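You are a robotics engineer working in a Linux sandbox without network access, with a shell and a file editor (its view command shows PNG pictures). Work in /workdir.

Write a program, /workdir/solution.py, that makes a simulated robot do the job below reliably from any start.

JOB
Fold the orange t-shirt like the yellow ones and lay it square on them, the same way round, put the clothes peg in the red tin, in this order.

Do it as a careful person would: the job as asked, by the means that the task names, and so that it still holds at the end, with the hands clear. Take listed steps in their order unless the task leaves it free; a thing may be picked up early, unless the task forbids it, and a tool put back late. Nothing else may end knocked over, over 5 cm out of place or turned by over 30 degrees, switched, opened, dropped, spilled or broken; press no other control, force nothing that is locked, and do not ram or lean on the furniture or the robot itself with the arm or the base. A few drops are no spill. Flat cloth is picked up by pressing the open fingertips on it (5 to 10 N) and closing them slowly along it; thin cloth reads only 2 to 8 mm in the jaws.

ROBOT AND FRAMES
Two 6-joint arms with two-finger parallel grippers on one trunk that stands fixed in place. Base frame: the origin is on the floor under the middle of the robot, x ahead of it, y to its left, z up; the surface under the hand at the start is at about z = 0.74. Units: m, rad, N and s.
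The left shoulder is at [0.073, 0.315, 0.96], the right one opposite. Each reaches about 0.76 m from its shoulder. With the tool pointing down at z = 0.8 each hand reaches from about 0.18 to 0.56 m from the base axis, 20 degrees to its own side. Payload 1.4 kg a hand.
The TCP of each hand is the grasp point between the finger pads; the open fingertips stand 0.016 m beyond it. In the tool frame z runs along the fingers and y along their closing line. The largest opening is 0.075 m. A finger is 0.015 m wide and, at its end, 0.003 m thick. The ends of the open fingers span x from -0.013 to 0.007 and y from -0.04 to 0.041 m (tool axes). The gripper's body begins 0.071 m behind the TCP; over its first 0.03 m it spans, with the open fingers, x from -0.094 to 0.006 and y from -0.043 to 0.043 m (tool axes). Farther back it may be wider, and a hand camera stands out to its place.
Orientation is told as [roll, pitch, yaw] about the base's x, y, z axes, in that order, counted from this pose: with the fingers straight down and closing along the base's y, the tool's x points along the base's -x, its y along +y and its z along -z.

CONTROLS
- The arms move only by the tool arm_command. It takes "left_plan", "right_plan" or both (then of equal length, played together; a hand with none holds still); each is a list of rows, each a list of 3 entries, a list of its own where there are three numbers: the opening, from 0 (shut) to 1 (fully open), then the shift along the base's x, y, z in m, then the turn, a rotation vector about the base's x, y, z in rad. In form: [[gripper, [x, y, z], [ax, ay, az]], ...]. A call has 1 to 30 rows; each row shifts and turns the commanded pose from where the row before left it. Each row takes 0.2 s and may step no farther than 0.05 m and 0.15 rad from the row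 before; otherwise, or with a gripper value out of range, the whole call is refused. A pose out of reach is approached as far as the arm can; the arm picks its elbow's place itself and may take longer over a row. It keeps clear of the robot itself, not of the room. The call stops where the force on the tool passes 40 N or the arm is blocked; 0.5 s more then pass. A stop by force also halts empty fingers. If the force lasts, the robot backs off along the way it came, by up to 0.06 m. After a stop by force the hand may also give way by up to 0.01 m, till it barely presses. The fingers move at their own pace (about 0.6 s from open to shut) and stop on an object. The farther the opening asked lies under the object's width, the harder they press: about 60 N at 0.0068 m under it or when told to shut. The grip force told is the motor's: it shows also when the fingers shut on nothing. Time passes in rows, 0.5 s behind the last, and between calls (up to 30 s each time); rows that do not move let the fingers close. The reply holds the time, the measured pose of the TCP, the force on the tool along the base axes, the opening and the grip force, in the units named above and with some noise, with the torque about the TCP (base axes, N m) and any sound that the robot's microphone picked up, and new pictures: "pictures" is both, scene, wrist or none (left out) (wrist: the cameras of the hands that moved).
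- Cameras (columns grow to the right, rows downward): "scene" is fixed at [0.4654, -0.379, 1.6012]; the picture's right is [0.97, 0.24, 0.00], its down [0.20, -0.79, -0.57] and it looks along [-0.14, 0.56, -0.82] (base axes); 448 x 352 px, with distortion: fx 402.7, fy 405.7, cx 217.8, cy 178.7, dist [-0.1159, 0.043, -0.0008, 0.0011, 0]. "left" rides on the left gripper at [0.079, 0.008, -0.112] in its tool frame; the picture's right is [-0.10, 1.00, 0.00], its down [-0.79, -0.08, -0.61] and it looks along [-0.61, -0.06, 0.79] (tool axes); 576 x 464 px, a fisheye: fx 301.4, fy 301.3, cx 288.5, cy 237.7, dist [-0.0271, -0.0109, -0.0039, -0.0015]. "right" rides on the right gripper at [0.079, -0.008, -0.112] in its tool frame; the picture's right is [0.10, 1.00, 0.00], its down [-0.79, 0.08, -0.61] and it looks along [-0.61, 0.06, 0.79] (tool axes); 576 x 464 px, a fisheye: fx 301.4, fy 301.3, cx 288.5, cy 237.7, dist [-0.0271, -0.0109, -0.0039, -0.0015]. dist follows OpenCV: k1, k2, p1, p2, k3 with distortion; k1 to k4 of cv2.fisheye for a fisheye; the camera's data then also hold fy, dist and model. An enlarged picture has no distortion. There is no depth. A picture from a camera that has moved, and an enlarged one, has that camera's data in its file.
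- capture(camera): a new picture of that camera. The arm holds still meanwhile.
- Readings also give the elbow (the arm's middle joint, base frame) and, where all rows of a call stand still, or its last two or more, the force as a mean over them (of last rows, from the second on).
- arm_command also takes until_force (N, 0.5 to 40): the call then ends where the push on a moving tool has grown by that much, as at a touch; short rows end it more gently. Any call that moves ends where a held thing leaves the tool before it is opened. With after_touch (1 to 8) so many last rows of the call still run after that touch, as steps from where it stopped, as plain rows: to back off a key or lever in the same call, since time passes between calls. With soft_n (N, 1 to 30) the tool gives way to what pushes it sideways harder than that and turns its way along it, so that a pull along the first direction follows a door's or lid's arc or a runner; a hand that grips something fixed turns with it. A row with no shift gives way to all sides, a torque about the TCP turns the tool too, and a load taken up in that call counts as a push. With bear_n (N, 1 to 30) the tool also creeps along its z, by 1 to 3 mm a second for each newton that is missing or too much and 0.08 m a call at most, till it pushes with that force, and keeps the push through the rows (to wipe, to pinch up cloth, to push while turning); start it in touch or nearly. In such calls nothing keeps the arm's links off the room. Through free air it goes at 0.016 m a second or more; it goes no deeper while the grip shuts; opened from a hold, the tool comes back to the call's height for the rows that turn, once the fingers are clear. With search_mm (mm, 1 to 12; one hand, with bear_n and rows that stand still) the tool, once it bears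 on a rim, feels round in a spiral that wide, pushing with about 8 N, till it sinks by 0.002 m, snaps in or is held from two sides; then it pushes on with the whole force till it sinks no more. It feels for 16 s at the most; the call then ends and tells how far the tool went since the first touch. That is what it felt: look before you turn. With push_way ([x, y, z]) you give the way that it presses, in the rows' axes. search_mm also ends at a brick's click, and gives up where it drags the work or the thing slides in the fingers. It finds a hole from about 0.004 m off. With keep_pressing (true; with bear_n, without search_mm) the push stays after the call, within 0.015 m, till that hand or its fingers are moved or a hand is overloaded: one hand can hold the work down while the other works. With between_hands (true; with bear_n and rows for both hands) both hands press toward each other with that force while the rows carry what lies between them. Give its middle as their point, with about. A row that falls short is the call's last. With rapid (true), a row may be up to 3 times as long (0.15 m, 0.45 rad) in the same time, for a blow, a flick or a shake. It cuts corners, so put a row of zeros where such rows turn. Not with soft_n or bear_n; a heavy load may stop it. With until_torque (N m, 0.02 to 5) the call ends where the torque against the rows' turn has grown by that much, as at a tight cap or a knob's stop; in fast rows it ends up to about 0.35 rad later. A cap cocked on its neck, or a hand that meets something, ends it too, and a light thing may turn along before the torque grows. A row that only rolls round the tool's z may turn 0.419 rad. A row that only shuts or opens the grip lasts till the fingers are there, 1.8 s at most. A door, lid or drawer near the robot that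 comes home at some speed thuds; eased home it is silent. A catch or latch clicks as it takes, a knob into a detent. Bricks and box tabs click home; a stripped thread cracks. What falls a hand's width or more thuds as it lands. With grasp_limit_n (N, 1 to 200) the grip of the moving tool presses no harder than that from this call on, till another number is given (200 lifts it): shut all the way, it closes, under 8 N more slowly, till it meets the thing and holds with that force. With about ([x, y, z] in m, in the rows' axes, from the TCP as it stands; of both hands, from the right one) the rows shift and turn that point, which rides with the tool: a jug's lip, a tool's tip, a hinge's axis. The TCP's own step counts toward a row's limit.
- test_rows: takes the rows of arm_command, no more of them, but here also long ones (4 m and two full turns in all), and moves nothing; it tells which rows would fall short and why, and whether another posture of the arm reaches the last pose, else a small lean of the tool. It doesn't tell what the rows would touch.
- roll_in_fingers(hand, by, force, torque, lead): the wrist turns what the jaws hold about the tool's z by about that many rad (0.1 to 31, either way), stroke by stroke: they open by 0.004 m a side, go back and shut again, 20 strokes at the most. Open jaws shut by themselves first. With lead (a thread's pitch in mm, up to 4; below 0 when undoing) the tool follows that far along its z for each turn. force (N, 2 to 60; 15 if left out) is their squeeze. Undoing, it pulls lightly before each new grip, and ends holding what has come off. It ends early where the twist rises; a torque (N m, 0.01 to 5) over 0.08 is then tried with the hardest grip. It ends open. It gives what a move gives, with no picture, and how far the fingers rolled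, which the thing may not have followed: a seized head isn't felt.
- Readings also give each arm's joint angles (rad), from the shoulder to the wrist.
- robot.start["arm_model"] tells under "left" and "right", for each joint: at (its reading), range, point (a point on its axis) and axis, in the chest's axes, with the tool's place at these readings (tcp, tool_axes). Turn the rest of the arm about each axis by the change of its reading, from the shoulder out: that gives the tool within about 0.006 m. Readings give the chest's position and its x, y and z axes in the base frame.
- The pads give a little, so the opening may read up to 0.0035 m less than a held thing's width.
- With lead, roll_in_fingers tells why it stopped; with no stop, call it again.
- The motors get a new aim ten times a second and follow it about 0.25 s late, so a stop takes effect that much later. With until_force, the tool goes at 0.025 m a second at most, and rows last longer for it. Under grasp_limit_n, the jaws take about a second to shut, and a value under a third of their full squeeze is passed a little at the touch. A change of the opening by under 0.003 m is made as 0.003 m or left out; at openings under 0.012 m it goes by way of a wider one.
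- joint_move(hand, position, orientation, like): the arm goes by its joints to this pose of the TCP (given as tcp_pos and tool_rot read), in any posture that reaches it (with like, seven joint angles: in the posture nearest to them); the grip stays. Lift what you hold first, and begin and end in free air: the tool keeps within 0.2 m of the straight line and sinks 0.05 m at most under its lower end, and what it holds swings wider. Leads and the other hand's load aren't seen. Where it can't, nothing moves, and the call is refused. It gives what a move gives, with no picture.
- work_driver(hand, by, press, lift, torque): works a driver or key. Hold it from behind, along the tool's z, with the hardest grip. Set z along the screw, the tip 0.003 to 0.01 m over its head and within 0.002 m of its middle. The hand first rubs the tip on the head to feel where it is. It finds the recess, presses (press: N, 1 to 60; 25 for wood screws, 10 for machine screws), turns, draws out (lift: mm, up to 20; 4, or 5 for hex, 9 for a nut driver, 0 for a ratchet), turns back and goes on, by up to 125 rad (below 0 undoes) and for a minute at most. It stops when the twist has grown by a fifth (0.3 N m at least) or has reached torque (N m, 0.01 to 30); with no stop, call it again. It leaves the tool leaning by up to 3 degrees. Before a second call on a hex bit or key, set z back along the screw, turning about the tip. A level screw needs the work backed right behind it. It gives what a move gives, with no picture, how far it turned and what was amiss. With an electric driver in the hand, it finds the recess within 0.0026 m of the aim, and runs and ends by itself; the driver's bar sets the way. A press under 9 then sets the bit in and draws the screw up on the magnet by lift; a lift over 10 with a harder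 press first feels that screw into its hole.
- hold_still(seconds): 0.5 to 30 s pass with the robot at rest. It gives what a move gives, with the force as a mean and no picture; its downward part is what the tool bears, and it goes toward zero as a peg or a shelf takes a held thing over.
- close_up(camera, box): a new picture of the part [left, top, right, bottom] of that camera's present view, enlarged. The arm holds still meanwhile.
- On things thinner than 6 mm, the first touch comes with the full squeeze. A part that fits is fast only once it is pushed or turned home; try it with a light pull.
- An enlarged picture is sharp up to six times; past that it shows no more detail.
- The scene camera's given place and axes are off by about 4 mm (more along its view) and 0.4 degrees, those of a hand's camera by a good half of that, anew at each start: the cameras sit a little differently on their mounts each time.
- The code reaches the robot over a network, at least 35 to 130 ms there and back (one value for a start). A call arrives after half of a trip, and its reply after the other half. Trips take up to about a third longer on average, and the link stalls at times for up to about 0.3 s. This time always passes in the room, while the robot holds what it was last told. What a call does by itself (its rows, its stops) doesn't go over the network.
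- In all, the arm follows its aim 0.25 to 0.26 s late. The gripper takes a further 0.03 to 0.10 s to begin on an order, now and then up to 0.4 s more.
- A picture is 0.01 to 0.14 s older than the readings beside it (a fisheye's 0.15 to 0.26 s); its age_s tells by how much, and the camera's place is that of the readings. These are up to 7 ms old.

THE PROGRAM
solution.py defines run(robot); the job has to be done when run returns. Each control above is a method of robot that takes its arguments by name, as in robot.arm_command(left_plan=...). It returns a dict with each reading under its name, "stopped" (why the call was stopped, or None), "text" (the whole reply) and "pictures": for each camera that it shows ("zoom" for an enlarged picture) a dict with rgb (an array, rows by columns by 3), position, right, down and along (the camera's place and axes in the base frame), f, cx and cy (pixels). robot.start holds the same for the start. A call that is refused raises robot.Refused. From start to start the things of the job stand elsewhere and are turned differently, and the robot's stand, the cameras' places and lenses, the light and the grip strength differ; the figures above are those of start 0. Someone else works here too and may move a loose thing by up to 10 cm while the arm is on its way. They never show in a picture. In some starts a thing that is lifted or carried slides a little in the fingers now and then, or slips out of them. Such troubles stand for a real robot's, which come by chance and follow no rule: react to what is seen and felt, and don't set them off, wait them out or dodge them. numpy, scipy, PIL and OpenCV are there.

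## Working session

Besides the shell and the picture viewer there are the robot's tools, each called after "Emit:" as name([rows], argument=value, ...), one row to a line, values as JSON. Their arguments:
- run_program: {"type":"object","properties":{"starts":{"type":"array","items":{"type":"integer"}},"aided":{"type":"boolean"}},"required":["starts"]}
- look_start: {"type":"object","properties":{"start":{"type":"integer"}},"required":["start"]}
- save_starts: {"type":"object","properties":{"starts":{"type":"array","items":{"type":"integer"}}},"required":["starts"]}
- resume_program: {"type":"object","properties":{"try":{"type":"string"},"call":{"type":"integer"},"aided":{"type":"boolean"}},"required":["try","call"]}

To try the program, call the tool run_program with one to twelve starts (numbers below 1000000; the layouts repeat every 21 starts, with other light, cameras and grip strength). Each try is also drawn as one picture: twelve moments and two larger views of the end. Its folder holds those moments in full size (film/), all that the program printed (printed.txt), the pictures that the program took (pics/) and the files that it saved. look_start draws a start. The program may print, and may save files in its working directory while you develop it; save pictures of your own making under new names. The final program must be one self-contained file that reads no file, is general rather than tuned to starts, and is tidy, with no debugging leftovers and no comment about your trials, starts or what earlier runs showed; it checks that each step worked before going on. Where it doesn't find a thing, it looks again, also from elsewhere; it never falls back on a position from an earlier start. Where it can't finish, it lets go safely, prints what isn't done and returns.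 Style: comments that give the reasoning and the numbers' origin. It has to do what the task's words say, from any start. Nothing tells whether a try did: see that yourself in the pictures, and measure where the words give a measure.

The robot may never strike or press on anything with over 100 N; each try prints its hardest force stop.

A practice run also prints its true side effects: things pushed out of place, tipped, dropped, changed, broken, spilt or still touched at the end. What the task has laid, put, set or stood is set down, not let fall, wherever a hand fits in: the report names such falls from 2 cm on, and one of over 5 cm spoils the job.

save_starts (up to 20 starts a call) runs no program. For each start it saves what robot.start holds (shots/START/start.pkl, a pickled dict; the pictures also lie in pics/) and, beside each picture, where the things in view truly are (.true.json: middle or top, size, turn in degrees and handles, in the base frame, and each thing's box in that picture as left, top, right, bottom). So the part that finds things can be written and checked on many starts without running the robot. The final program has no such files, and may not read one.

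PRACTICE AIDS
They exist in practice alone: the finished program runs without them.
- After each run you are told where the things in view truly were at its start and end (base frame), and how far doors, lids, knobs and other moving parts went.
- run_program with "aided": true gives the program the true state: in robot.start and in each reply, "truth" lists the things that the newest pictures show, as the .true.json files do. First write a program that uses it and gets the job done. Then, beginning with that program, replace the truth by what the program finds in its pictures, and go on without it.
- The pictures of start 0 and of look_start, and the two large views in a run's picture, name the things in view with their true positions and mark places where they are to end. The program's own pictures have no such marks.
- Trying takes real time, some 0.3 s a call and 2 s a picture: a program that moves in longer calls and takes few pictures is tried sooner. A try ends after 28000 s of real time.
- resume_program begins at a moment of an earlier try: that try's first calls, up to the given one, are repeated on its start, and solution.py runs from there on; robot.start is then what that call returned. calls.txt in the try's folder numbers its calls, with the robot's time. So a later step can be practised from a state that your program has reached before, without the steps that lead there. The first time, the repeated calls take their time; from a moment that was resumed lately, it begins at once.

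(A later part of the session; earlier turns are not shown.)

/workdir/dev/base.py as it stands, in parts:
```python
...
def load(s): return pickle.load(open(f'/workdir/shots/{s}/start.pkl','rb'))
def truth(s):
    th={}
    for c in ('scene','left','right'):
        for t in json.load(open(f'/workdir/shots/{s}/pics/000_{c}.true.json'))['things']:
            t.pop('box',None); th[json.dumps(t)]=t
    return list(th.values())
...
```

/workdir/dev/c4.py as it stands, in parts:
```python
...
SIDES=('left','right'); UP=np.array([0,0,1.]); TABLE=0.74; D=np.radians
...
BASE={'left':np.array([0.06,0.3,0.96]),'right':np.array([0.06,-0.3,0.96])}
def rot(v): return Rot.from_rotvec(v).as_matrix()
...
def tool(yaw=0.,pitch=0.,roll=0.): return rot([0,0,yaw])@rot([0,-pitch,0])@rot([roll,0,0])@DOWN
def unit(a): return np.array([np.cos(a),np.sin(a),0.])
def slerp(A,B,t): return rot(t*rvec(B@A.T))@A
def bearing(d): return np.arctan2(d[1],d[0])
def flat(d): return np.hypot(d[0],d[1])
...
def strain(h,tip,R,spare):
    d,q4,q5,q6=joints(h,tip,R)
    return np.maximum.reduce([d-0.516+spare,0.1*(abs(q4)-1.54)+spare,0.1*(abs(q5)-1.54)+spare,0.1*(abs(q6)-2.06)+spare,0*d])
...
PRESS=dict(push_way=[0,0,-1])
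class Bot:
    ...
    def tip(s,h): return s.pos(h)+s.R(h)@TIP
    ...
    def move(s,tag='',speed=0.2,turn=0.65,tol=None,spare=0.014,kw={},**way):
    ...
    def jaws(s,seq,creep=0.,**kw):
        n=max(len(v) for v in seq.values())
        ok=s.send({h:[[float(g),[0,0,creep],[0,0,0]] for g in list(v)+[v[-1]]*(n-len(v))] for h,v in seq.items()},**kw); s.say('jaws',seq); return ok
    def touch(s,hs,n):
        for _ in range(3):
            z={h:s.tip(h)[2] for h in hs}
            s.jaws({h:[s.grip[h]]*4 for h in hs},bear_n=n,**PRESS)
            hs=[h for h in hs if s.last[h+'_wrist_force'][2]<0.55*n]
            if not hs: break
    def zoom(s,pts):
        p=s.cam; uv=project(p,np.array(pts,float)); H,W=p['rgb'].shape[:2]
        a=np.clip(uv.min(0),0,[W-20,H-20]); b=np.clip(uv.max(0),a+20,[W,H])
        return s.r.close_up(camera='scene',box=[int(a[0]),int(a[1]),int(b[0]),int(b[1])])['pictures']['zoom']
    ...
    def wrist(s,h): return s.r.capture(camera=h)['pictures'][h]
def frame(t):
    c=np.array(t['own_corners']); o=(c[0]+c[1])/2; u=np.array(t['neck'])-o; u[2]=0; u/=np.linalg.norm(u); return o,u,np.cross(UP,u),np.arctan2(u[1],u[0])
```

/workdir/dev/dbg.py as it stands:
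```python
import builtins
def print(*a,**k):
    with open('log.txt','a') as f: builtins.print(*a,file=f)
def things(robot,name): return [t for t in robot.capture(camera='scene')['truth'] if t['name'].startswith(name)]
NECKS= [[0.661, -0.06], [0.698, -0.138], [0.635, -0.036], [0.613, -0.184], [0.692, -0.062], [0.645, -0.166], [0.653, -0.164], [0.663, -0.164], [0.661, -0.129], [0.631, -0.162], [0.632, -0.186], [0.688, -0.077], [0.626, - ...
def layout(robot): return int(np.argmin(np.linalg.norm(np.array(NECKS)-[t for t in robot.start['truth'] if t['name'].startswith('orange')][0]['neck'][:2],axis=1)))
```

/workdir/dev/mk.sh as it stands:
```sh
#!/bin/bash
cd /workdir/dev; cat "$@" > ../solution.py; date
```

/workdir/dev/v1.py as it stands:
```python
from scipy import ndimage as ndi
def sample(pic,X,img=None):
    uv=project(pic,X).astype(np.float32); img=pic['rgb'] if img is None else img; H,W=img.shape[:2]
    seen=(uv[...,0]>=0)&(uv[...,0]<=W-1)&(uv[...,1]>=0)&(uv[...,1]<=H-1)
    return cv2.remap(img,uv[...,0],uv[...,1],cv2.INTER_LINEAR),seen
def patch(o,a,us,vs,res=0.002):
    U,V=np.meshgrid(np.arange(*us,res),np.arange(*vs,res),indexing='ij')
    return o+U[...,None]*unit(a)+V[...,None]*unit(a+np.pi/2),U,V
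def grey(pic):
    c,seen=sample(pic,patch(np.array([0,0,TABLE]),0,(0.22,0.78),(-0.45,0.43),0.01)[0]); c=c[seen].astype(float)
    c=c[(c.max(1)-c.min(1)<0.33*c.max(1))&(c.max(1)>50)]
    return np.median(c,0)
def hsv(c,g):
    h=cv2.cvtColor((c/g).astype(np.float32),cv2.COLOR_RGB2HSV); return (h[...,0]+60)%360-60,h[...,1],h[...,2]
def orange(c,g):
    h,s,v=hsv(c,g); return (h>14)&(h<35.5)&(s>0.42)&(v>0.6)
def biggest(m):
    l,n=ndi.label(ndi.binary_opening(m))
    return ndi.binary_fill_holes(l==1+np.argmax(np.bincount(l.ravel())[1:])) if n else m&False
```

View /workdir/dev/o.png

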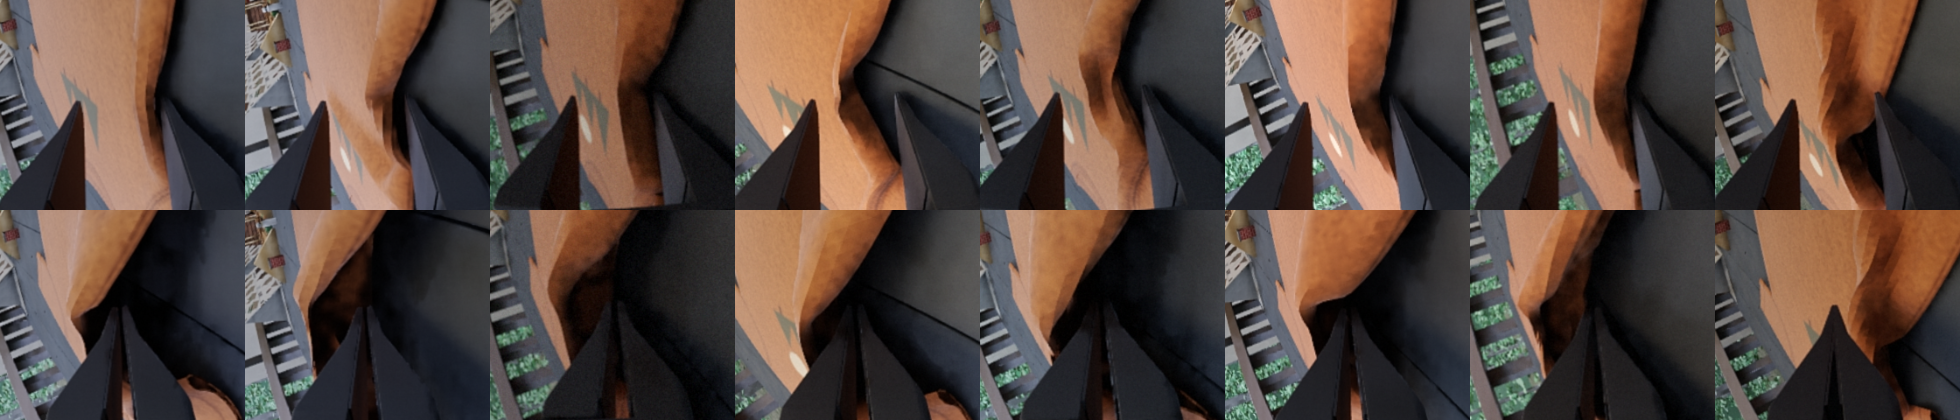

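```bash
cd /workdir/dev; cat > v3.py <<'E'
HALF=[(0,0),(0,0.167),(0.266,0.167),(0.248,0.203),(0.343,0.260),(0.412,0.147),(0.453,0.054),(0.439,0)]
SHIRT=np.array(HALF+[(u,-v) for u,v in HALF[-2:0:-1]])
class Frame:
    def __init__(s,o,a): s.o=np.array([o[0],o[1],TABLE]); s.a=a; s.u=unit(a); s.v=unit(a+np.pi/2)
    def at(s,u,v,z=0.): return s.o+u*s.u+v*s.v+z*UP
    def of(s,P): return np.array([(P-s.o)@s.u,(P-s.o)@s.v])
    def __repr__(s): return f'F({s.o[0]:.3f},{s.o[1]:.3f},{np.degrees(s.a):.1f})'
def evidence(pic,X,G):
    c,seen=sample(pic,X); h,s,v=hsv(c,G)
    return seen*(orange(c,G).astype(np.float32)-((s<0.3)&(v>0.5)))
def match(pic,G,shape,F,centre,radius,shift,turns=(0.,),res=0.002,z=0.003,pull=0.):
    n,m=int(radius/res),int(shift/res); big=np.zeros((2*(n+m)+1,)*2,np.float32)
    cv2.fillPoly(big,[(((shape-centre)/res+n+m)[:,::-1]*16).round().astype(np.int32)],1,shift=4)
    C=F.at(*centre,z); k=np.arange(-m,m+1)*res; best=None; span=(-n*res,(n+0.5)*res)
    for t in turns:
        X,U,V=patch(C,F.a+t,span,span,res); E=(evidence(pic,X,G)*(np.hypot(U,V)<radius)).astype(np.float32)
        S=cv2.matchTemplate(big,E,cv2.TM_CCORR)*res**2-pull*(k[:,None]**2+k**2+(radius*t)**2)
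        i,j=np.unravel_index(S.argmax(),S.shape)
        if best is None or S[i,j]>best[0]:
            inside=big[i:i+2*n+1,j:j+2*n+1]>0
            best=(S[i,j],Frame(Frame(C,F.a+t).at(-k[i]-centre[0],-k[j]-centre[1]),F.a+t),(E[inside]>0).sum()*res**2,((E[inside]<0).sum()+(E[~inside]>0).sum())*res**2)
    return best[1:]
def find_shirt(pic,G):
    F=match(pic,G,SHIRT,Frame([0.25,-0.14],0),(0.22,0),0.45,0.2,np.arange(-0.7,0.71,0.05),0.006)[0]
    return match(pic,G,SHIRT,F,(0.22,0),0.33,0.02,np.arange(-0.05,0.051,0.01))
def cloth(pic,G,F,us,vs,z):
    X,U,V=patch(F.at(0,0,z),F.a,us,vs); c,seen=sample(pic,X); return biggest(orange(c,G)&seen),seen,U,V
def border(m,seen,A,B,span,sign):
    "line B=c0+c1*A along the mask's low (sign -1) or high side; A runs along axis 0"
    pts=[]
    for i in np.flatnonzero((A[:,0]>span[0])&(A[:,0]<span[1])&m.any(1)):
        j=np.flatnonzero(m[i])[0 if sign<0 else -1]
        if 1<j<m.shape[1]-2 and seen[i,j+2*sign]: pts.append((A[i,0],B[i,j]+sign*0.001))
    if len(pts)<10: return None
    a,b=np.array(pts).T; w=np.ones(len(a))
    for _ in range(6): c=np.polyfit(a,b,1,w=w); e=b-np.polyval(c,a); w=1/np.sqrt(1+(e/0.003)**2)
    return np.poly1d(c)
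def outline(pic,G,F,r=0.2,z=0.012):
    m,seen,U,V=cloth(pic,G,F,(-r,r),(-r,r),z); P=np.stack([U[m],V[m]],1); ts=np.arange(-0.5,0.5,0.01)
    def ext(t): q=P@np.array([[np.cos(t),-np.sin(t)],[np.sin(t),np.cos(t)]]); return np.percentile(q,[1,99],axis=0)
    t=ts[np.argmin([np.prod(np.diff(ext(t),axis=0)) for t in ts])]; e=ext(t); size=(e[1]-e[0])/0.98
    F=Frame(Frame(F.o,F.a+t).at(*e.mean(0)),F.a+t); print('outline',F,size.round(3).tolist(),'fill',round(m.sum()*4e-6/np.prod(size),3))
    return F,size
E
cat > an19.py <<'E'
from base import load,truth
import time,pickle
exec(open('c4.py').read()+open('v1.py').read()+open('v3.py').read())
out=[]
for s in list(range(23))+[42]:
    st=load(s); p=st['pictures']['scene']; t=[x for x in truth(s) if x['name'].startswith('orange')][0]
    o,u,v,a=frame(t); G=grey(p); t0=time.time(); F,g,bad=find_shirt(p,G); T=Frame(o,a)
    out.append(np.r_[T.of(F.at(0.025,0.095))-[0.025,0.095],T.of(F.at(0.395,0.095))-[0.395,0.095],g,bad,time.time()-t0])
    P=[x for x in truth(s) if x['name'].startswith('folded')]; P=max(P,key=lambda x:x['centre'][2]); A=D(P['yaw']+90); E=np.array(P['centre'])+0.09*unit(A)
    print(s,(out[-1][:4]*1000).round().tolist(),out[-1][4:].round(3).tolist(),'A-az',round(np.degrees(A-bearing(E-BASE['left']))),[(grey(st['pictures'][h])).tolist() for h in SIDES] if s<4 else '')
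out=np.array(out); print(out.mean(0).round(4),out.std(0).round(4))
for s in (11,13,1,4,8,6):
    st,rec=pickle.load(open(f'/workdir/runs/014_start{s}/rec.pkl','rb')); o2=[]
    for r in rec:
        h=r['h']; L=r['L'][0]; t=[t for t in L['truth'] if t['name'].startswith('orange')][0]; o,u,v,a=frame(t); T=Frame(o,a); c=T.of(r['P'])
        F,g,bad=match(L['pictures'][h],grey(st['pictures'][h]),SHIRT,T,c,0.1,0.03,(-.06,0,.06),pull=0.2); o2.append(f"{((F.at(*c)-T.at(*c))[:2]*1000).round().astype(int).tolist()}{g*1e4:.0f}/{bad*1e4:.0f}")
    print(s,*o2)
E
python3 an19.py
```

```text
0 [-0.0, -1.0, -0.0, 1.0] [0.124, 0.007, 0.266] A-az -3 [[107.5, 124.0, 142.0], [128.0, 145.0, 154.0]]
1 [-9.0, 9.0, -9.0, 10.0] [0.152, 0.004, 0.265] A-az -19 [[116.0, 128.0, 140.0], [138.0, 127.0, 125.0]]
2 [-5.0, -5.0, -5.0, -7.0] [0.148, 0.005, 0.258] A-az -9 [[126.0, 137.0, 143.0], [112.0, 120.0, 125.0]]
3 [-1.0, 0.0, -1.0, 2.0] [0.155, 0.003, 0.241] A-az 12 [[117.0, 129.0, 148.0], [136.0, 146.0, 160.0]]
4 [-9.0, 2.0, -9.0, 3.0] [0.159, 0.004, 0.247] A-az 0 
5 [-10.0, -5.0, -10.0, -4.0] [0.143, 0.003, 0.244] A-az -5 
6 [-6.0, 4.0, -6.0, 3.0] [0.157, 0.002, 0.242] A-az 9 
7 [-2.0, -2.0, -2.0, 3.0] [0.147, 0.002, 0.247] A-az 6 
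8 [-7.0, -6.0, -7.0, -4.0] [0.158, 0.004, 0.263] A-az 0 
9 [-4.0, 3.0, -4.0, 8.0] [0.133, 0.007, 0.264] A-az 2 
10 [-14.0, -10.0, -14.0, -4.0] [0.158, 0.005, 0.264] A-az -3 
11 [-7.0, -8.0, -7.0, -3.0] [0.152, 0.003, 0.268] A-az -3 
12 [-5.0, -1.0, -5.0, -1.0] [0.154, 0.003, 0.272] A-az 2 
13 [6.0, 5.0, 6.0, 4.0] [0.154, 0.005, 0.266] A-az 7 
14 [-15.0, -2.0, -15.0, 1.0] [0.154, 0.004, 0.268] A-az 5 
15 [-16.0, -5.0, -16.0, -4.0] [0.158, 0.004, 0.265] A-az -9 
16 [-9.0, -2.0, -9.0, -1.0] [0.142, 0.004, 0.263] A-az -21 
17 [12.0, -4.0, 12.0, -5.0] [0.156, 0.002, 0.259] A-az -9 
18 [-3.0, 4.0, -3.0, 4.0] [0.159, 0.004, 0.259] A-az 0 
19 [-5.0, 5.0, -5.0, 5.0] [0.157, 0.002, 0.265] A-az -6 
20 [-11.0, 3.0, -11.0, 6.0] [0.13, 0.008, 0.261] A-az -9 
21 [2.0, -7.0, 2.0, -5.0] [0.156, 0.004, 0.263] A-az -3 
22 [1.0, 6.0, 1.0, 4.0] [0.158, 0.004, 0.258] A-az -19 
42 [-3.0, 1.0, -3.0, -0.0] [0.155, 0.003, 0.262] A-az -3 
[-0.0051 -0.0008 -0.0051  0.0007  0.1508  0.004   0.2596] [0.0063 0.0049 0.0063 0.0045 0.0095 0.0015 0.0086]
11 [-4, -2]185/2 [2, -6]243/2 [0, 0]279/0 [-11, -10]268/13 [-2, 12]182/14 [-19, 6]213/11 [-20, 14]232/5 [0, 0]258/33
13 [2, -2]173/1 [0, 2]247/3 [2, 0]265/0 [-3, -6]200/36 [-6, 1]151/2 [-15, 7]197/14 [-8, 10]250/8 [0, 0]254/36
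1 [-2, -2]181/1 [-1, -4]225/1 [-4, 1]252/1 [-11, -7]267/15 [0, 8]165/0 [-8, 10]201/1 [-8, 10]243/14 [0, 0]253/27
4 [-4, -2]186/2 [-13, -9]203/12 [-2, 0]229/3 [-10, -12]264/12 [0, 10]187/5 [-10, 3]217/7 [-26, 9]229/10 [0, 0]259/32
8 [-6, -2]175/12 [0, -6]216/15 [-8, 0]269/3 [-21, -15]253/15 [-4, 2]157/2 [-14, 0]203/3 [-14, -4]232/7 [0, 0]252/32
6 [4, 4]181/1 [0, 0]233/3 [8, 0]269/0 [-10, -3]260/13 [-2, 6]178/0 [-19, 11]216/15 [-26, 26]205/9 [0, 0]253/26
```

```bash
cd /workdir/dev; cat > s3.py <<'E'
def stand(h,P,yaw,spare=0.018,least=0.):
    az=bearing(P-BASE[h]); best=None
    for k in np.arange(0,1.01,0.1):
        y=yaw+k*((az-yaw+np.pi)%(2*np.pi)-np.pi)
        for p in np.arange(least,1.3,0.03):
            if max(strain(h,P+z*UP,tool(y,p),spare) for z in (0,0.04))<=0:
                c=p+0.7*abs(y-yaw)
                if best is None or c<best[0]: best=(c,tool(y,p))
                break
    return best[1] if best else tool(az,1.2)
def both(b,tag,ls,**k): return b.move(tag,left=[l[0] for l in ls],right=[l[1] for l in ls],**k)
PARK={'left':(np.array([0.3,0.36,0.95]),tool(0)),'right':(np.array([0.22,-0.52,0.93]),tool(-0.9))}
def park(b,hs=SIDES,d=0*UP):
    b.move('park',speed=0.22,**{h:[(b.tip(h)+0.04*UP+d,b.R(h)),(np.r_[(b.tip(h)+d)[:2],0.88],b.R(h)),PARK[h]] for h in hs})
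def pinch(b,shape,F,op=0.5,n=7,thick=0.,search=0.03,**tg):
    "tg: hand=((u,v),R)"
    at={}; P={h:F.at(*tg[h][0]) for h in tg}; todo=list(tg)
    for h in tg: b.grip[h]=op
    b.move('above',**{h:[(P[h]+(0.035+thick)*UP,tg[h][1])]*2 for h in tg})
    if shape is not None:
        for h in tg:
            F2,good,bad=match(b.wrist(h),b.G[h],shape,F,np.array(tg[h][0]),0.07,search,(-.1,-.05,0,.05,.1),z=0.007+thick/2,pull=0.1)
            d=F2.at(*tg[h][0])-P[h]; print('  seen',h[0],(d[:2]*1000).round().tolist(),round(good*1e4),round(bad*1e4)); P[h]=P[h]+d
    for k in range(3):
        b.move('near',speed=0.1,tol=0.005,**{h:(P[h]+(0.015+thick)*UP,tg[h][1]@rot([[0,0.04,-0.04][k],0,0])) for h in todo})
        b.touch(todo,n); at.update({h:b.tip(h) for h in todo})
        for h in todo: b.wrist(h)
        b.jaws({h:list(np.linspace(op,0,int(op*14)+3)[1:])+[0,0] for h in todo},creep=-0.0002,bear_n=n,**PRESS)
        b.held.update({h:b.tip(h) for h in todo})
        b.move('up',speed=0.1,**{h:(b.tip(h)+0.015*UP,b.R(h)) for h in todo})
        todo=[h for h in todo if b.last[h+'_width']<0.0012]
        if not todo: return at
        print('MISS',todo); b.jaws({h:[op] for h in todo})
    raise Stuck('pinch')
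class Stuck(Exception): pass
def op1(b,F,V):
    B=BASE['right']; ph,ps=(0.028,0.0945),(0.395,0.0945); Ph,Ps=F.at(*ph),F.at(*ps); a=F.a; d=0
    while flat(Ps-d*F.u-B)>0.61 and (Ph-d*F.u)[0]>0.21: d+=0.005
    b.grip={h:0.5 for h in SIDES}
    b.move('clear',speed=0.24,left=[(np.array([0.3,0.25,0.95]),tool(0)),(Ph+0.06*UP,tool(a,-0.3))],right=[(np.array([0.38,-0.2,0.93]),tool(0,0.3)),(np.array([0.52,-0.28,0.87]),tool(0,0.6))])
    at=pinch(b,SHIRT,F,left=(ph,tool(a,-0.3)))
    b.move('pull',speed=0.1,left=(b.held['left']-d*F.u+0.015*UP,tool(a-0.3,-0.3,-0.6)))
    if d: F=match(b.near(F.at(0.3-d,0.05),0.22),b.G['scene'],SHIRT,Frame(F.o-d*F.u,a),np.array((0.36,0.05)),0.22,0.05,np.arange(-0.2,0.21,0.02))[0]; print('pulled',round(d,3),F)
    Ps=F.at(*ps); pinch(b,SHIRT,F,right=(ps,stand('right',Ps,bearing(Ps-B))))
    al=D(-100); S=Frame(np.array([0.28,-0.28,0])-ps[0]*unit(al),al); u,v=S.u,S.v
    P0=b.tip('left'); d=b.tip('right')-P0; a0=bearing(d); print('L0',np.linalg.norm(d).round(3)); M0=P0+d/2; M0[2]=TABLE; L=V['L']
    def line(M,ang,k,dz=0.):
        e=unit(ang)*np.sqrt(L*L-dz*dz)/2+dz/2*UP
        return (M-e,tool(ang+0.3*k,-0.2*(1-k),-0.6*(1-k))),(M+e,tool(ang+0.3+0.3*k,D(35)*(1-k)))
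    Me=S.at((ph[0]+ps[0])/2,0); M1=Me+0.355*v
    both(b,'lift',[line(M0+0.09*UP+[0,0.02,0],a0-0.08,0)]+[line(M0+(M1-M0)*k*k+(0.1+0.235*min(1,k*1.6))*UP,a0+(al+0.25-a0)*k,k,0.07*k) for k in (0.2,0.4,0.6,0.8,1)],speed=0.15)
    both(b,'lay',[line(Me+0.225*v+0.25*UP,al+0.15,1,0.045),line(Me+0.1*v+0.125*UP,al+0.04,1,0.02),line(Me+0.015*UP,al,1)],speed=0.1)
    b.jaws({h:[0.35] for h in SIDES}); park(b,d=-0.01*v)
    return S
def region(S): return [S.at(i,j) for i in(-0.04,0.47) for j in(-0.06,0.37)]
def op2(b,S,V):
    pic=b.zoom(region(S)); G=b.G['scene']
    F,good,bad=match(pic,G,SHIRT,Frame(S.at(0,0.07),S.a),np.array((0.2,0.22)),0.26,0.06,np.arange(-0.2,0.21,0.02)); print('back',F,S.of(F.o).round(3),round(good*1e4),round(bad*1e4))
    m,seen,U,W=cloth(pic,G,F,(-0.05,0.48),(-0.2,0.3),0.005)
    near=border(m,seen,U,W,(0.02,0.36),-1); far=border(m,seen,U,W,(0.02,0.22),1); hem=border(m.T,seen.T,W.T,U.T,(-0.06,0.15),-1)
    print('near',near([0,0.4]).round(3),'far',far([0,0.25]).round(3),'hem',hem([-0.09,0.16]).round(3))
    width=np.clip(far(0.1)-near(0.1)-0.08,0.172,0.195); print('width',width.round(3))
    tg={'left':(0.03,0.167-V['edge']),'right':(0.315,0.21)}
    Rs={h:stand(h,F.at(*tg[h]),F.a+1.45) for h in SIDES}; b.grip={h:0.5 for h in SIDES}
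    b.move('go',speed=0.22,**{h:(F.at(*tg[h],0.1),Rs[h]) for h in SIDES})
    pinch(b,SHIRT,F,**{h:(tg[h],Rs[h]) for h in SIDES})
    way={}
    for h,top,R1 in (('left',V['top'],rot(F.u*V['turn'])@Rs['left']),('right',V['top']+0.035,tool(F.a+1.45))):
        pu,pv=tg[h]; P=b.held[h]; end=F.at(pu,2*(near(pu)+width)-pv-V['over'],0.02); ts=np.pi*np.array([.3,.45,.6,.8,1])
        way[h]=[(P+(end-P)*(1-np.cos(t))/2+(top-0.012)*np.sin(t)*UP,slerp(Rs[h],R1,t/np.pi)) for t in ts]
    b.move('fold',speed=0.08,**way)
    b.jaws({h:[0.35] for h in SIDES}); park(b,d=-0.015*F.v)
    pic=b.zoom(region(S)); m,seen,U,W=cloth(pic,G,F,(-0.05,0.5),(-0.2,0.3),0.005)
    near=border(m,seen,U,W,(0.02,0.36),-1); far=border(m,seen,U,W,(0.02,0.36),1); hem=border(m.T,seen.T,W.T,U.T,(near(0)+0.02,far(0)-0.02),-1)
    print('STRIP near',near([0,0.4]).round(3),'far',far([0,0.4]).round(3),'hem',hem([-0.09,0.09]).round(3),'end',U[m].max().round(3))
    mid=(near+far)/2; return Frame(F.at(hem(mid(0)),mid(0)),F.a+np.arctan(mid[1])),(far-near)([0,0.4])
def strip(w): return np.array([(0,w[0]/2),(0.435,w[1]/2),(0.453,0.054),(0.439,0),(0.453,-0.054),(0.435,-w[1]/2),(0,-w[0]/2)])
def hem_over(b,F,w,V):
    tg={'left':((0.03,0.022-w[0]/2),tool(D(-60),D(42))),'right':((0.03,w[0]/2-0.022),tool(D(40),D(30)))}; b.grip={h:0.5 for h in SIDES}
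    b.move('go',speed=0.22,**{h:(F.at(*tg[h][0],0.1),tg[h][1]) for h in SIDES})
    pinch(b,strip(w),F,thick=0.003,**tg)
    def pair(u,z,k=0): return [(F.at(u,tg[h][0][1]*0.95,z),tg[h][1]) for h in SIDES]
    both(b,'lift',[pair(0.02,0.08),pair(0.0,0.2)],speed=0.08)
    pic=b.near(F.at(0.2,0),0.16); m,seen,U,W=cloth(pic,b.G['scene'],F,(0.1,0.5),(-0.15,0.15),0.005); end=np.percentile(U[m&(abs(W)<0.03)],99); print('collar end',end.round(3))
    e=end-V['short']
    both(b,'over',[pair(e-0.15,0.17),pair(e-0.06,0.1),pair(e,0.028)],speed=0.08)
    b.jaws({h:[0.35] for h in SIDES}); park(b,d=0.015*F.u)
    return Frame(F.at(end-0.11,0),F.a)
def collar_over(b,F,w,V):
    h='right'; p=(V['cu'],0); R=tool(F.a+np.pi/2); b.grip[h]=V['cop']
    b.move('go',speed=0.22,right=(F.at(*p,0.1),R))
    pinch(b,strip(w),F,op=V['cop'],thick=0.005,right=(p,R)); top=V['ctop']; end=0.44-V['cu']-V['short']
    b.move('over',speed=0.08,right=[(F.at(p[0]-0.03,0,0.07),R),(F.at(0.28,0,top),R),(F.at(0.16,0,top),R),(F.at(end+0.04,0,0.07),R),(F.at(end,0,0.03),R)])
    b.near(F.at(0.1,0),0.15)
    b.jaws({h:[0.5]}); b.move('off',speed=0.1,right=(b.tip(h)+0.06*UP-0.01*F.u,b.R(h))); park(b,[h])
    return Frame(F.at(0.11,0),F.a+np.pi)
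def transfer(b,F,size,T,flip,V):
    h='left'; op=V['top4']; p=(size[0]/2-0.008-op*0.0375,0); P=F.at(*p); s=1 if np.sin(F.a)<0 else -1; R=stand(h,P,F.a+s*np.pi/2); b.grip[h]=op
    b.move('go',speed=0.22,left=(P+0.1*UP,R))
    pinch(b,None,F,op=op,n=V['n4'],thick=0.01,left=(p,R)); b.near(F.o,0.15); Lg=size[0]/2+p[0]
    b.move('lift',speed=0.08,left=[(F.at(p[0]-0.03,0,0.1),R),(F.at(p[0]-0.1,0,Lg+0.01),R),(F.at(p[0]-0.1,0,Lg+0.08),R)]); b.near(F.at(0,0,0.12),0.16)
    R=tool(T.a-np.pi/2+0.1); n=-0.115
    b.move('carry',speed=0.15,tol=0.006,left=(T.at(n+V['land'],0,0.042+Lg+0.04),R)); b.near(T.at(-0.1,0,0.14),0.16)
    b.move('lay',speed=0.06,left=[(T.at(n+V['land'],0,0.042+Lg-0.02),R),(T.at(n+0.55*Lg,0,0.042+0.72*Lg),R),(T.at(n+0.88*Lg,0,0.042+0.4*Lg),R),(T.at(n+Lg,0,0.042+0.03),R)]); b.near(T.at(0,0,0.05),0.16)
    b.jaws({h:[0.3,0.5]}); b.move('off',speed=0.08,left=[(b.tip(h)+0.015*T.u+0.04*UP,b.R(h)),(b.tip(h)+0.015*T.u+0.1*UP,b.R(h))])
    b.move('away',speed=0.22,left=(np.array([0.27,0.02,0.99]),tool(-1.2)))
    pic=b.near(T.at(0,0,0.045),0.16); Q,sz=outline(pic,b.G['scene'],T,z=0.052); print('FINAL',T.of(Q.o).round(3),round(np.degrees(Q.a-T.a)),sz.round(3))
E
cat > e13.py <<'E'
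def run(robot):
    b=Bot(robot); b.held={}; lay=layout(robot); k=[1,3,4,6,8,11,13,17,19,2,9,10].index(lay); b.G={c:grey(p) for c,p in robot.start['pictures'].items()}
    V=dict(L=[0.367,0.375][k%2],edge=[0.018,0.025][k//2%2],top=[0.05,0.065][k//4%2],turn=[0.1,0.45][k%2],over=[0.01,0.02,0.03][k%3],short=0.02,cu=[0.40,0.39][k%2],cop=[0.7,1.][k%2],ctop=[0.09,0.14][k//2%2],top4=[0.75,1.][k//3%2],n4=8,land=0.03); print(V)
    t=max([t for t in robot.start['truth'] if t['name'].startswith('folded')],key=lambda t:t['centre'][2]); T=Frame(t['centre'],D(t['yaw']+90))
    try:
        S=op1(b,find_shirt(b.cam,b.G['scene'])[0],V); F,w=op2(b,S,V); flip=k%3==0
        F=(hem_over if flip else collar_over)(b,F,w,V); F,size=outline(b.near(F.o,0.17),b.G['scene'],F)
        transfer(b,F,size,T,flip,V)
    except Stuck as e: print('STUCK',e)
E
./mk.sh c4.py dbg.py v1.py v3.py s3.py e13.py
cat > mk1.py <<'E'
_b=border
def border(m,seen,A,B,span,sign): return np.poly1d([0,0.]) if span[0]<0 or A[0,0]<-0.1 else np.poly1d([0,-0.09]) if sign<0 else np.poly1d([0,0.167 if span[1]<0.3 else 0.09])
def match(pic,G,shape,F,*a,_m=match,**k): return _m(pic,G,shape,F,*a,**k) if a[0][0]==0.22 else (F,0,0)
def outline(pic,G,F,r=0,z=0): return F,np.array([0.225,0.185])
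def cloth(pic,G,F,us,vs,z):
    X,U,V=patch(F.at(0,0,z),F.a,us,vs); return (U<0.27)&(abs(V)<0.09),U<9,U,V
E
python3 mock.py 1 mk1.py | cut -c1-130 | grep -vE 'jaws|near|seen| up ' ;  python3 mock.py 3,4,6,8,11,13,17,19,2,9,10 mk1.py | grep -A1 -E 'TIGHT|unre|Error|==' | cut -c1-100 | grep -vE "^--|'L'"| head -70
```

```text
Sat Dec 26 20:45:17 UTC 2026
== start 1
{'L': 0.367, 'edge': 0.018, 'top': 0.05, 'turn': 0.1, 'over': 0.01, 'short': 0.02, 'cu': 0.4, 'cop': 0.7, 'ctop': 0.09, 'top4': 0.
  3.6 clear l [298, 15, 797] r=[0, 18, -7] Fz=0 w=37.5 e=[-1, -1, -3] [0, 0, 0] 
  3.6 clear r [519, -281, 868] r=[0, -34, 0] Fz=0 w=37.5 e=[-1, -1, -2] [0, 0, 0] 
  4.6 above l [298, 15, 776] r=[0, 17, -7] Fz=0 w=37.5 e=[-1, -1, 1] [0, 0, 0] 
 12.4 pull l [235, 24, 761] r=[-34, 17, -24] Fz=0 w=3.0 e=[0, 0, 0] [0, 0, 0] 
pulled 0.065 F(0.195,-0.067,-6.9)
 14.8 above r [598, -20, 775] r=[0, -31, 27] Fz=0 w=37.5 e=[0, 0, 0] [0, 0, 0] 
L0 0.367
 26.4 lift l [648, 18, 1040] r=[46, -38, -85] Fz=0 w=3.0 e=[0, 0, 0] [0, 0, 0] 
 26.4 lift r [675, -341, 1108] r=[50, -35, -68] Fz=0 w=3.0 e=[0, 0, -2] [0, 0, 0] 
 32.6 lay l [344, 82, 755] r=[0, 0, -83] Fz=0 w=3.0 e=[0, 0, 0] [0, 0, 0] 
 32.6 lay r [280, -280, 756] r=[0, 0, -66] Fz=0 w=3.0 e=[0, 0, 1] [0, 0, 0] 
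 37.4 park l [300, 360, 951] r=[0, 0, 0] Fz=0 w=26.2 e=[0, 0, 1] [0, 0, 0] 
 37.4 park r [220, -520, 930] r=[0, 0, -52] Fz=0 w=26.2 e=[0, 0, 0] [0, 0, 0] 
back F(0.418,0.097,-100.0) [0.   0.07] 0 0
width 0.177
 40.4 go l [559, 42, 838] r=[0, -22, -17] Fz=0 w=37.5 e=[0, 0, -2] [0, 0, 0] 
 40.4 go r [570, -249, 840] r=[1, -11, -17] Fz=0 w=37.5 e=[0, 0, 0] [0, 0, 0] 
 41.6 above l [559, 41, 775] r=[0, -21, -17] Fz=0 w=37.5 e=[0, 0, 0] [0, 0, 0] 
 41.6 above r [570, -250, 775] r=[0, -10, -17] Fz=0 w=37.5 e=[0, 0, 0] [0, 0, 0] 
 52.8 fold l [428, 64, 762] r=[1, -27, -17] Fz=0 w=3.0 e=[1, -1, 2] [0, 0, 0] 
 52.8 fold r [317, -205, 760] r=[0, 0, -17] Fz=0 w=3.0 e=[0, 0, 0] [0, 0, 0] 
 57.0 park l [300, 360, 949] r=[0, 0, 0] Fz=0 w=26.2 e=[0, 0, -1] [0, 0, 0] 
 57.0 park r [220, -520, 930] r=[0, 0, -52] Fz=0 w=26.2 e=[0, 0, 0] [0, 0, 0] 
 60.6 go l [345, 79, 839] r=[0, -42, -60] Fz=0 w=37.5 e=[0, 0, -1] [0, 0, 0] 
 60.6 go r [479, 55, 839] r=[0, -30, 40] Fz=0 w=37.5 e=[0, 0, -1] [0, 0, 0] 
 61.8 above l [345, 79, 777] r=[0, -42, -60] Fz=0 w=37.5 e=[0, 0, -1] [0, 0, 0] 
 61.8 above r [479, 56, 778] r=[0, -30, 40] Fz=0 w=37.5 e=[0, 0, 0] [0, 0, 0] 
 71.0 lift l [354, 108, 940] r=[0, -42, -60] Fz=0 w=3.0 e=[1, 0, 0] [0, 0, 0] 
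 71.0 lift r [483, 88, 943] r=[0, -33, 40] Fz=0 w=3.0 e=[2, 2, 3] [0, 0, 0] 
collar end 0.268
 75.8 over l [311, -136, 768] r=[0, -42, -60] Fz=0 w=3.0 e=[0, 0, 0] [0, 0, 0] 
 75.8 over r [439, -158, 769] r=[0, -30, 40] Fz=0 w=3.0 e=[1, 1, 1] [0, 0, 0] 
 80.8 park l [300, 360, 950] r=[0, 0, 0] Fz=0 w=26.2 e=[0, 0, 0] [0, 0, 0] 
 80.8 park r [220, -520, 930] r=[0, 0, -52] Fz=0 w=26.2 e=[0, 0, 0] [0, 0, 0] 
 84.0 go l [377, -134, 839] r=[-2, -19, -10] Fz=0 w=56.2 e=[0, 0, -1] [0, 0, 0] 
 85.2 above l [377, -134, 785] r=[0, -17, -10] Fz=0 w=56.2 e=[0, 0, 0] [0, 0, 0] 
 96.4 lift l [394, -35, 1011] r=[-3, -22, -9] Fz=0 w=3.0 e=[0, 0, 2] [0, 0, 0] 
100.0 carry l [259, 365, 1010] r=[9, 5, -100] Fz=0 w=3.0 e=[0, 0, -1] [0, 0, 0] 
105.6 lay l [412, 322, 811] r=[0, 0, -100] Fz=0 w=3.0 e=[0, 0, -1] [0, 0, 0] 
108.6 off l [426, 317, 911] r=[0, 0, -100] Fz=0 w=37.5 e=[0, 0, 0] [0, 0, 0] 
110.8 away l [270, 20, 990] r=[2, -5, -69] Fz=0 w=37.5 e=[0, 0, 0] [0, 0, 0] 
FINAL [0. 0.] 0 [0.225 0.185]
time 111 calls 70 pics 23
== start 3
== start 4
== start 6
== start 8
== start 11
== start 13
== start 17
== start 19
== start 2
== start 9
== start 10
```

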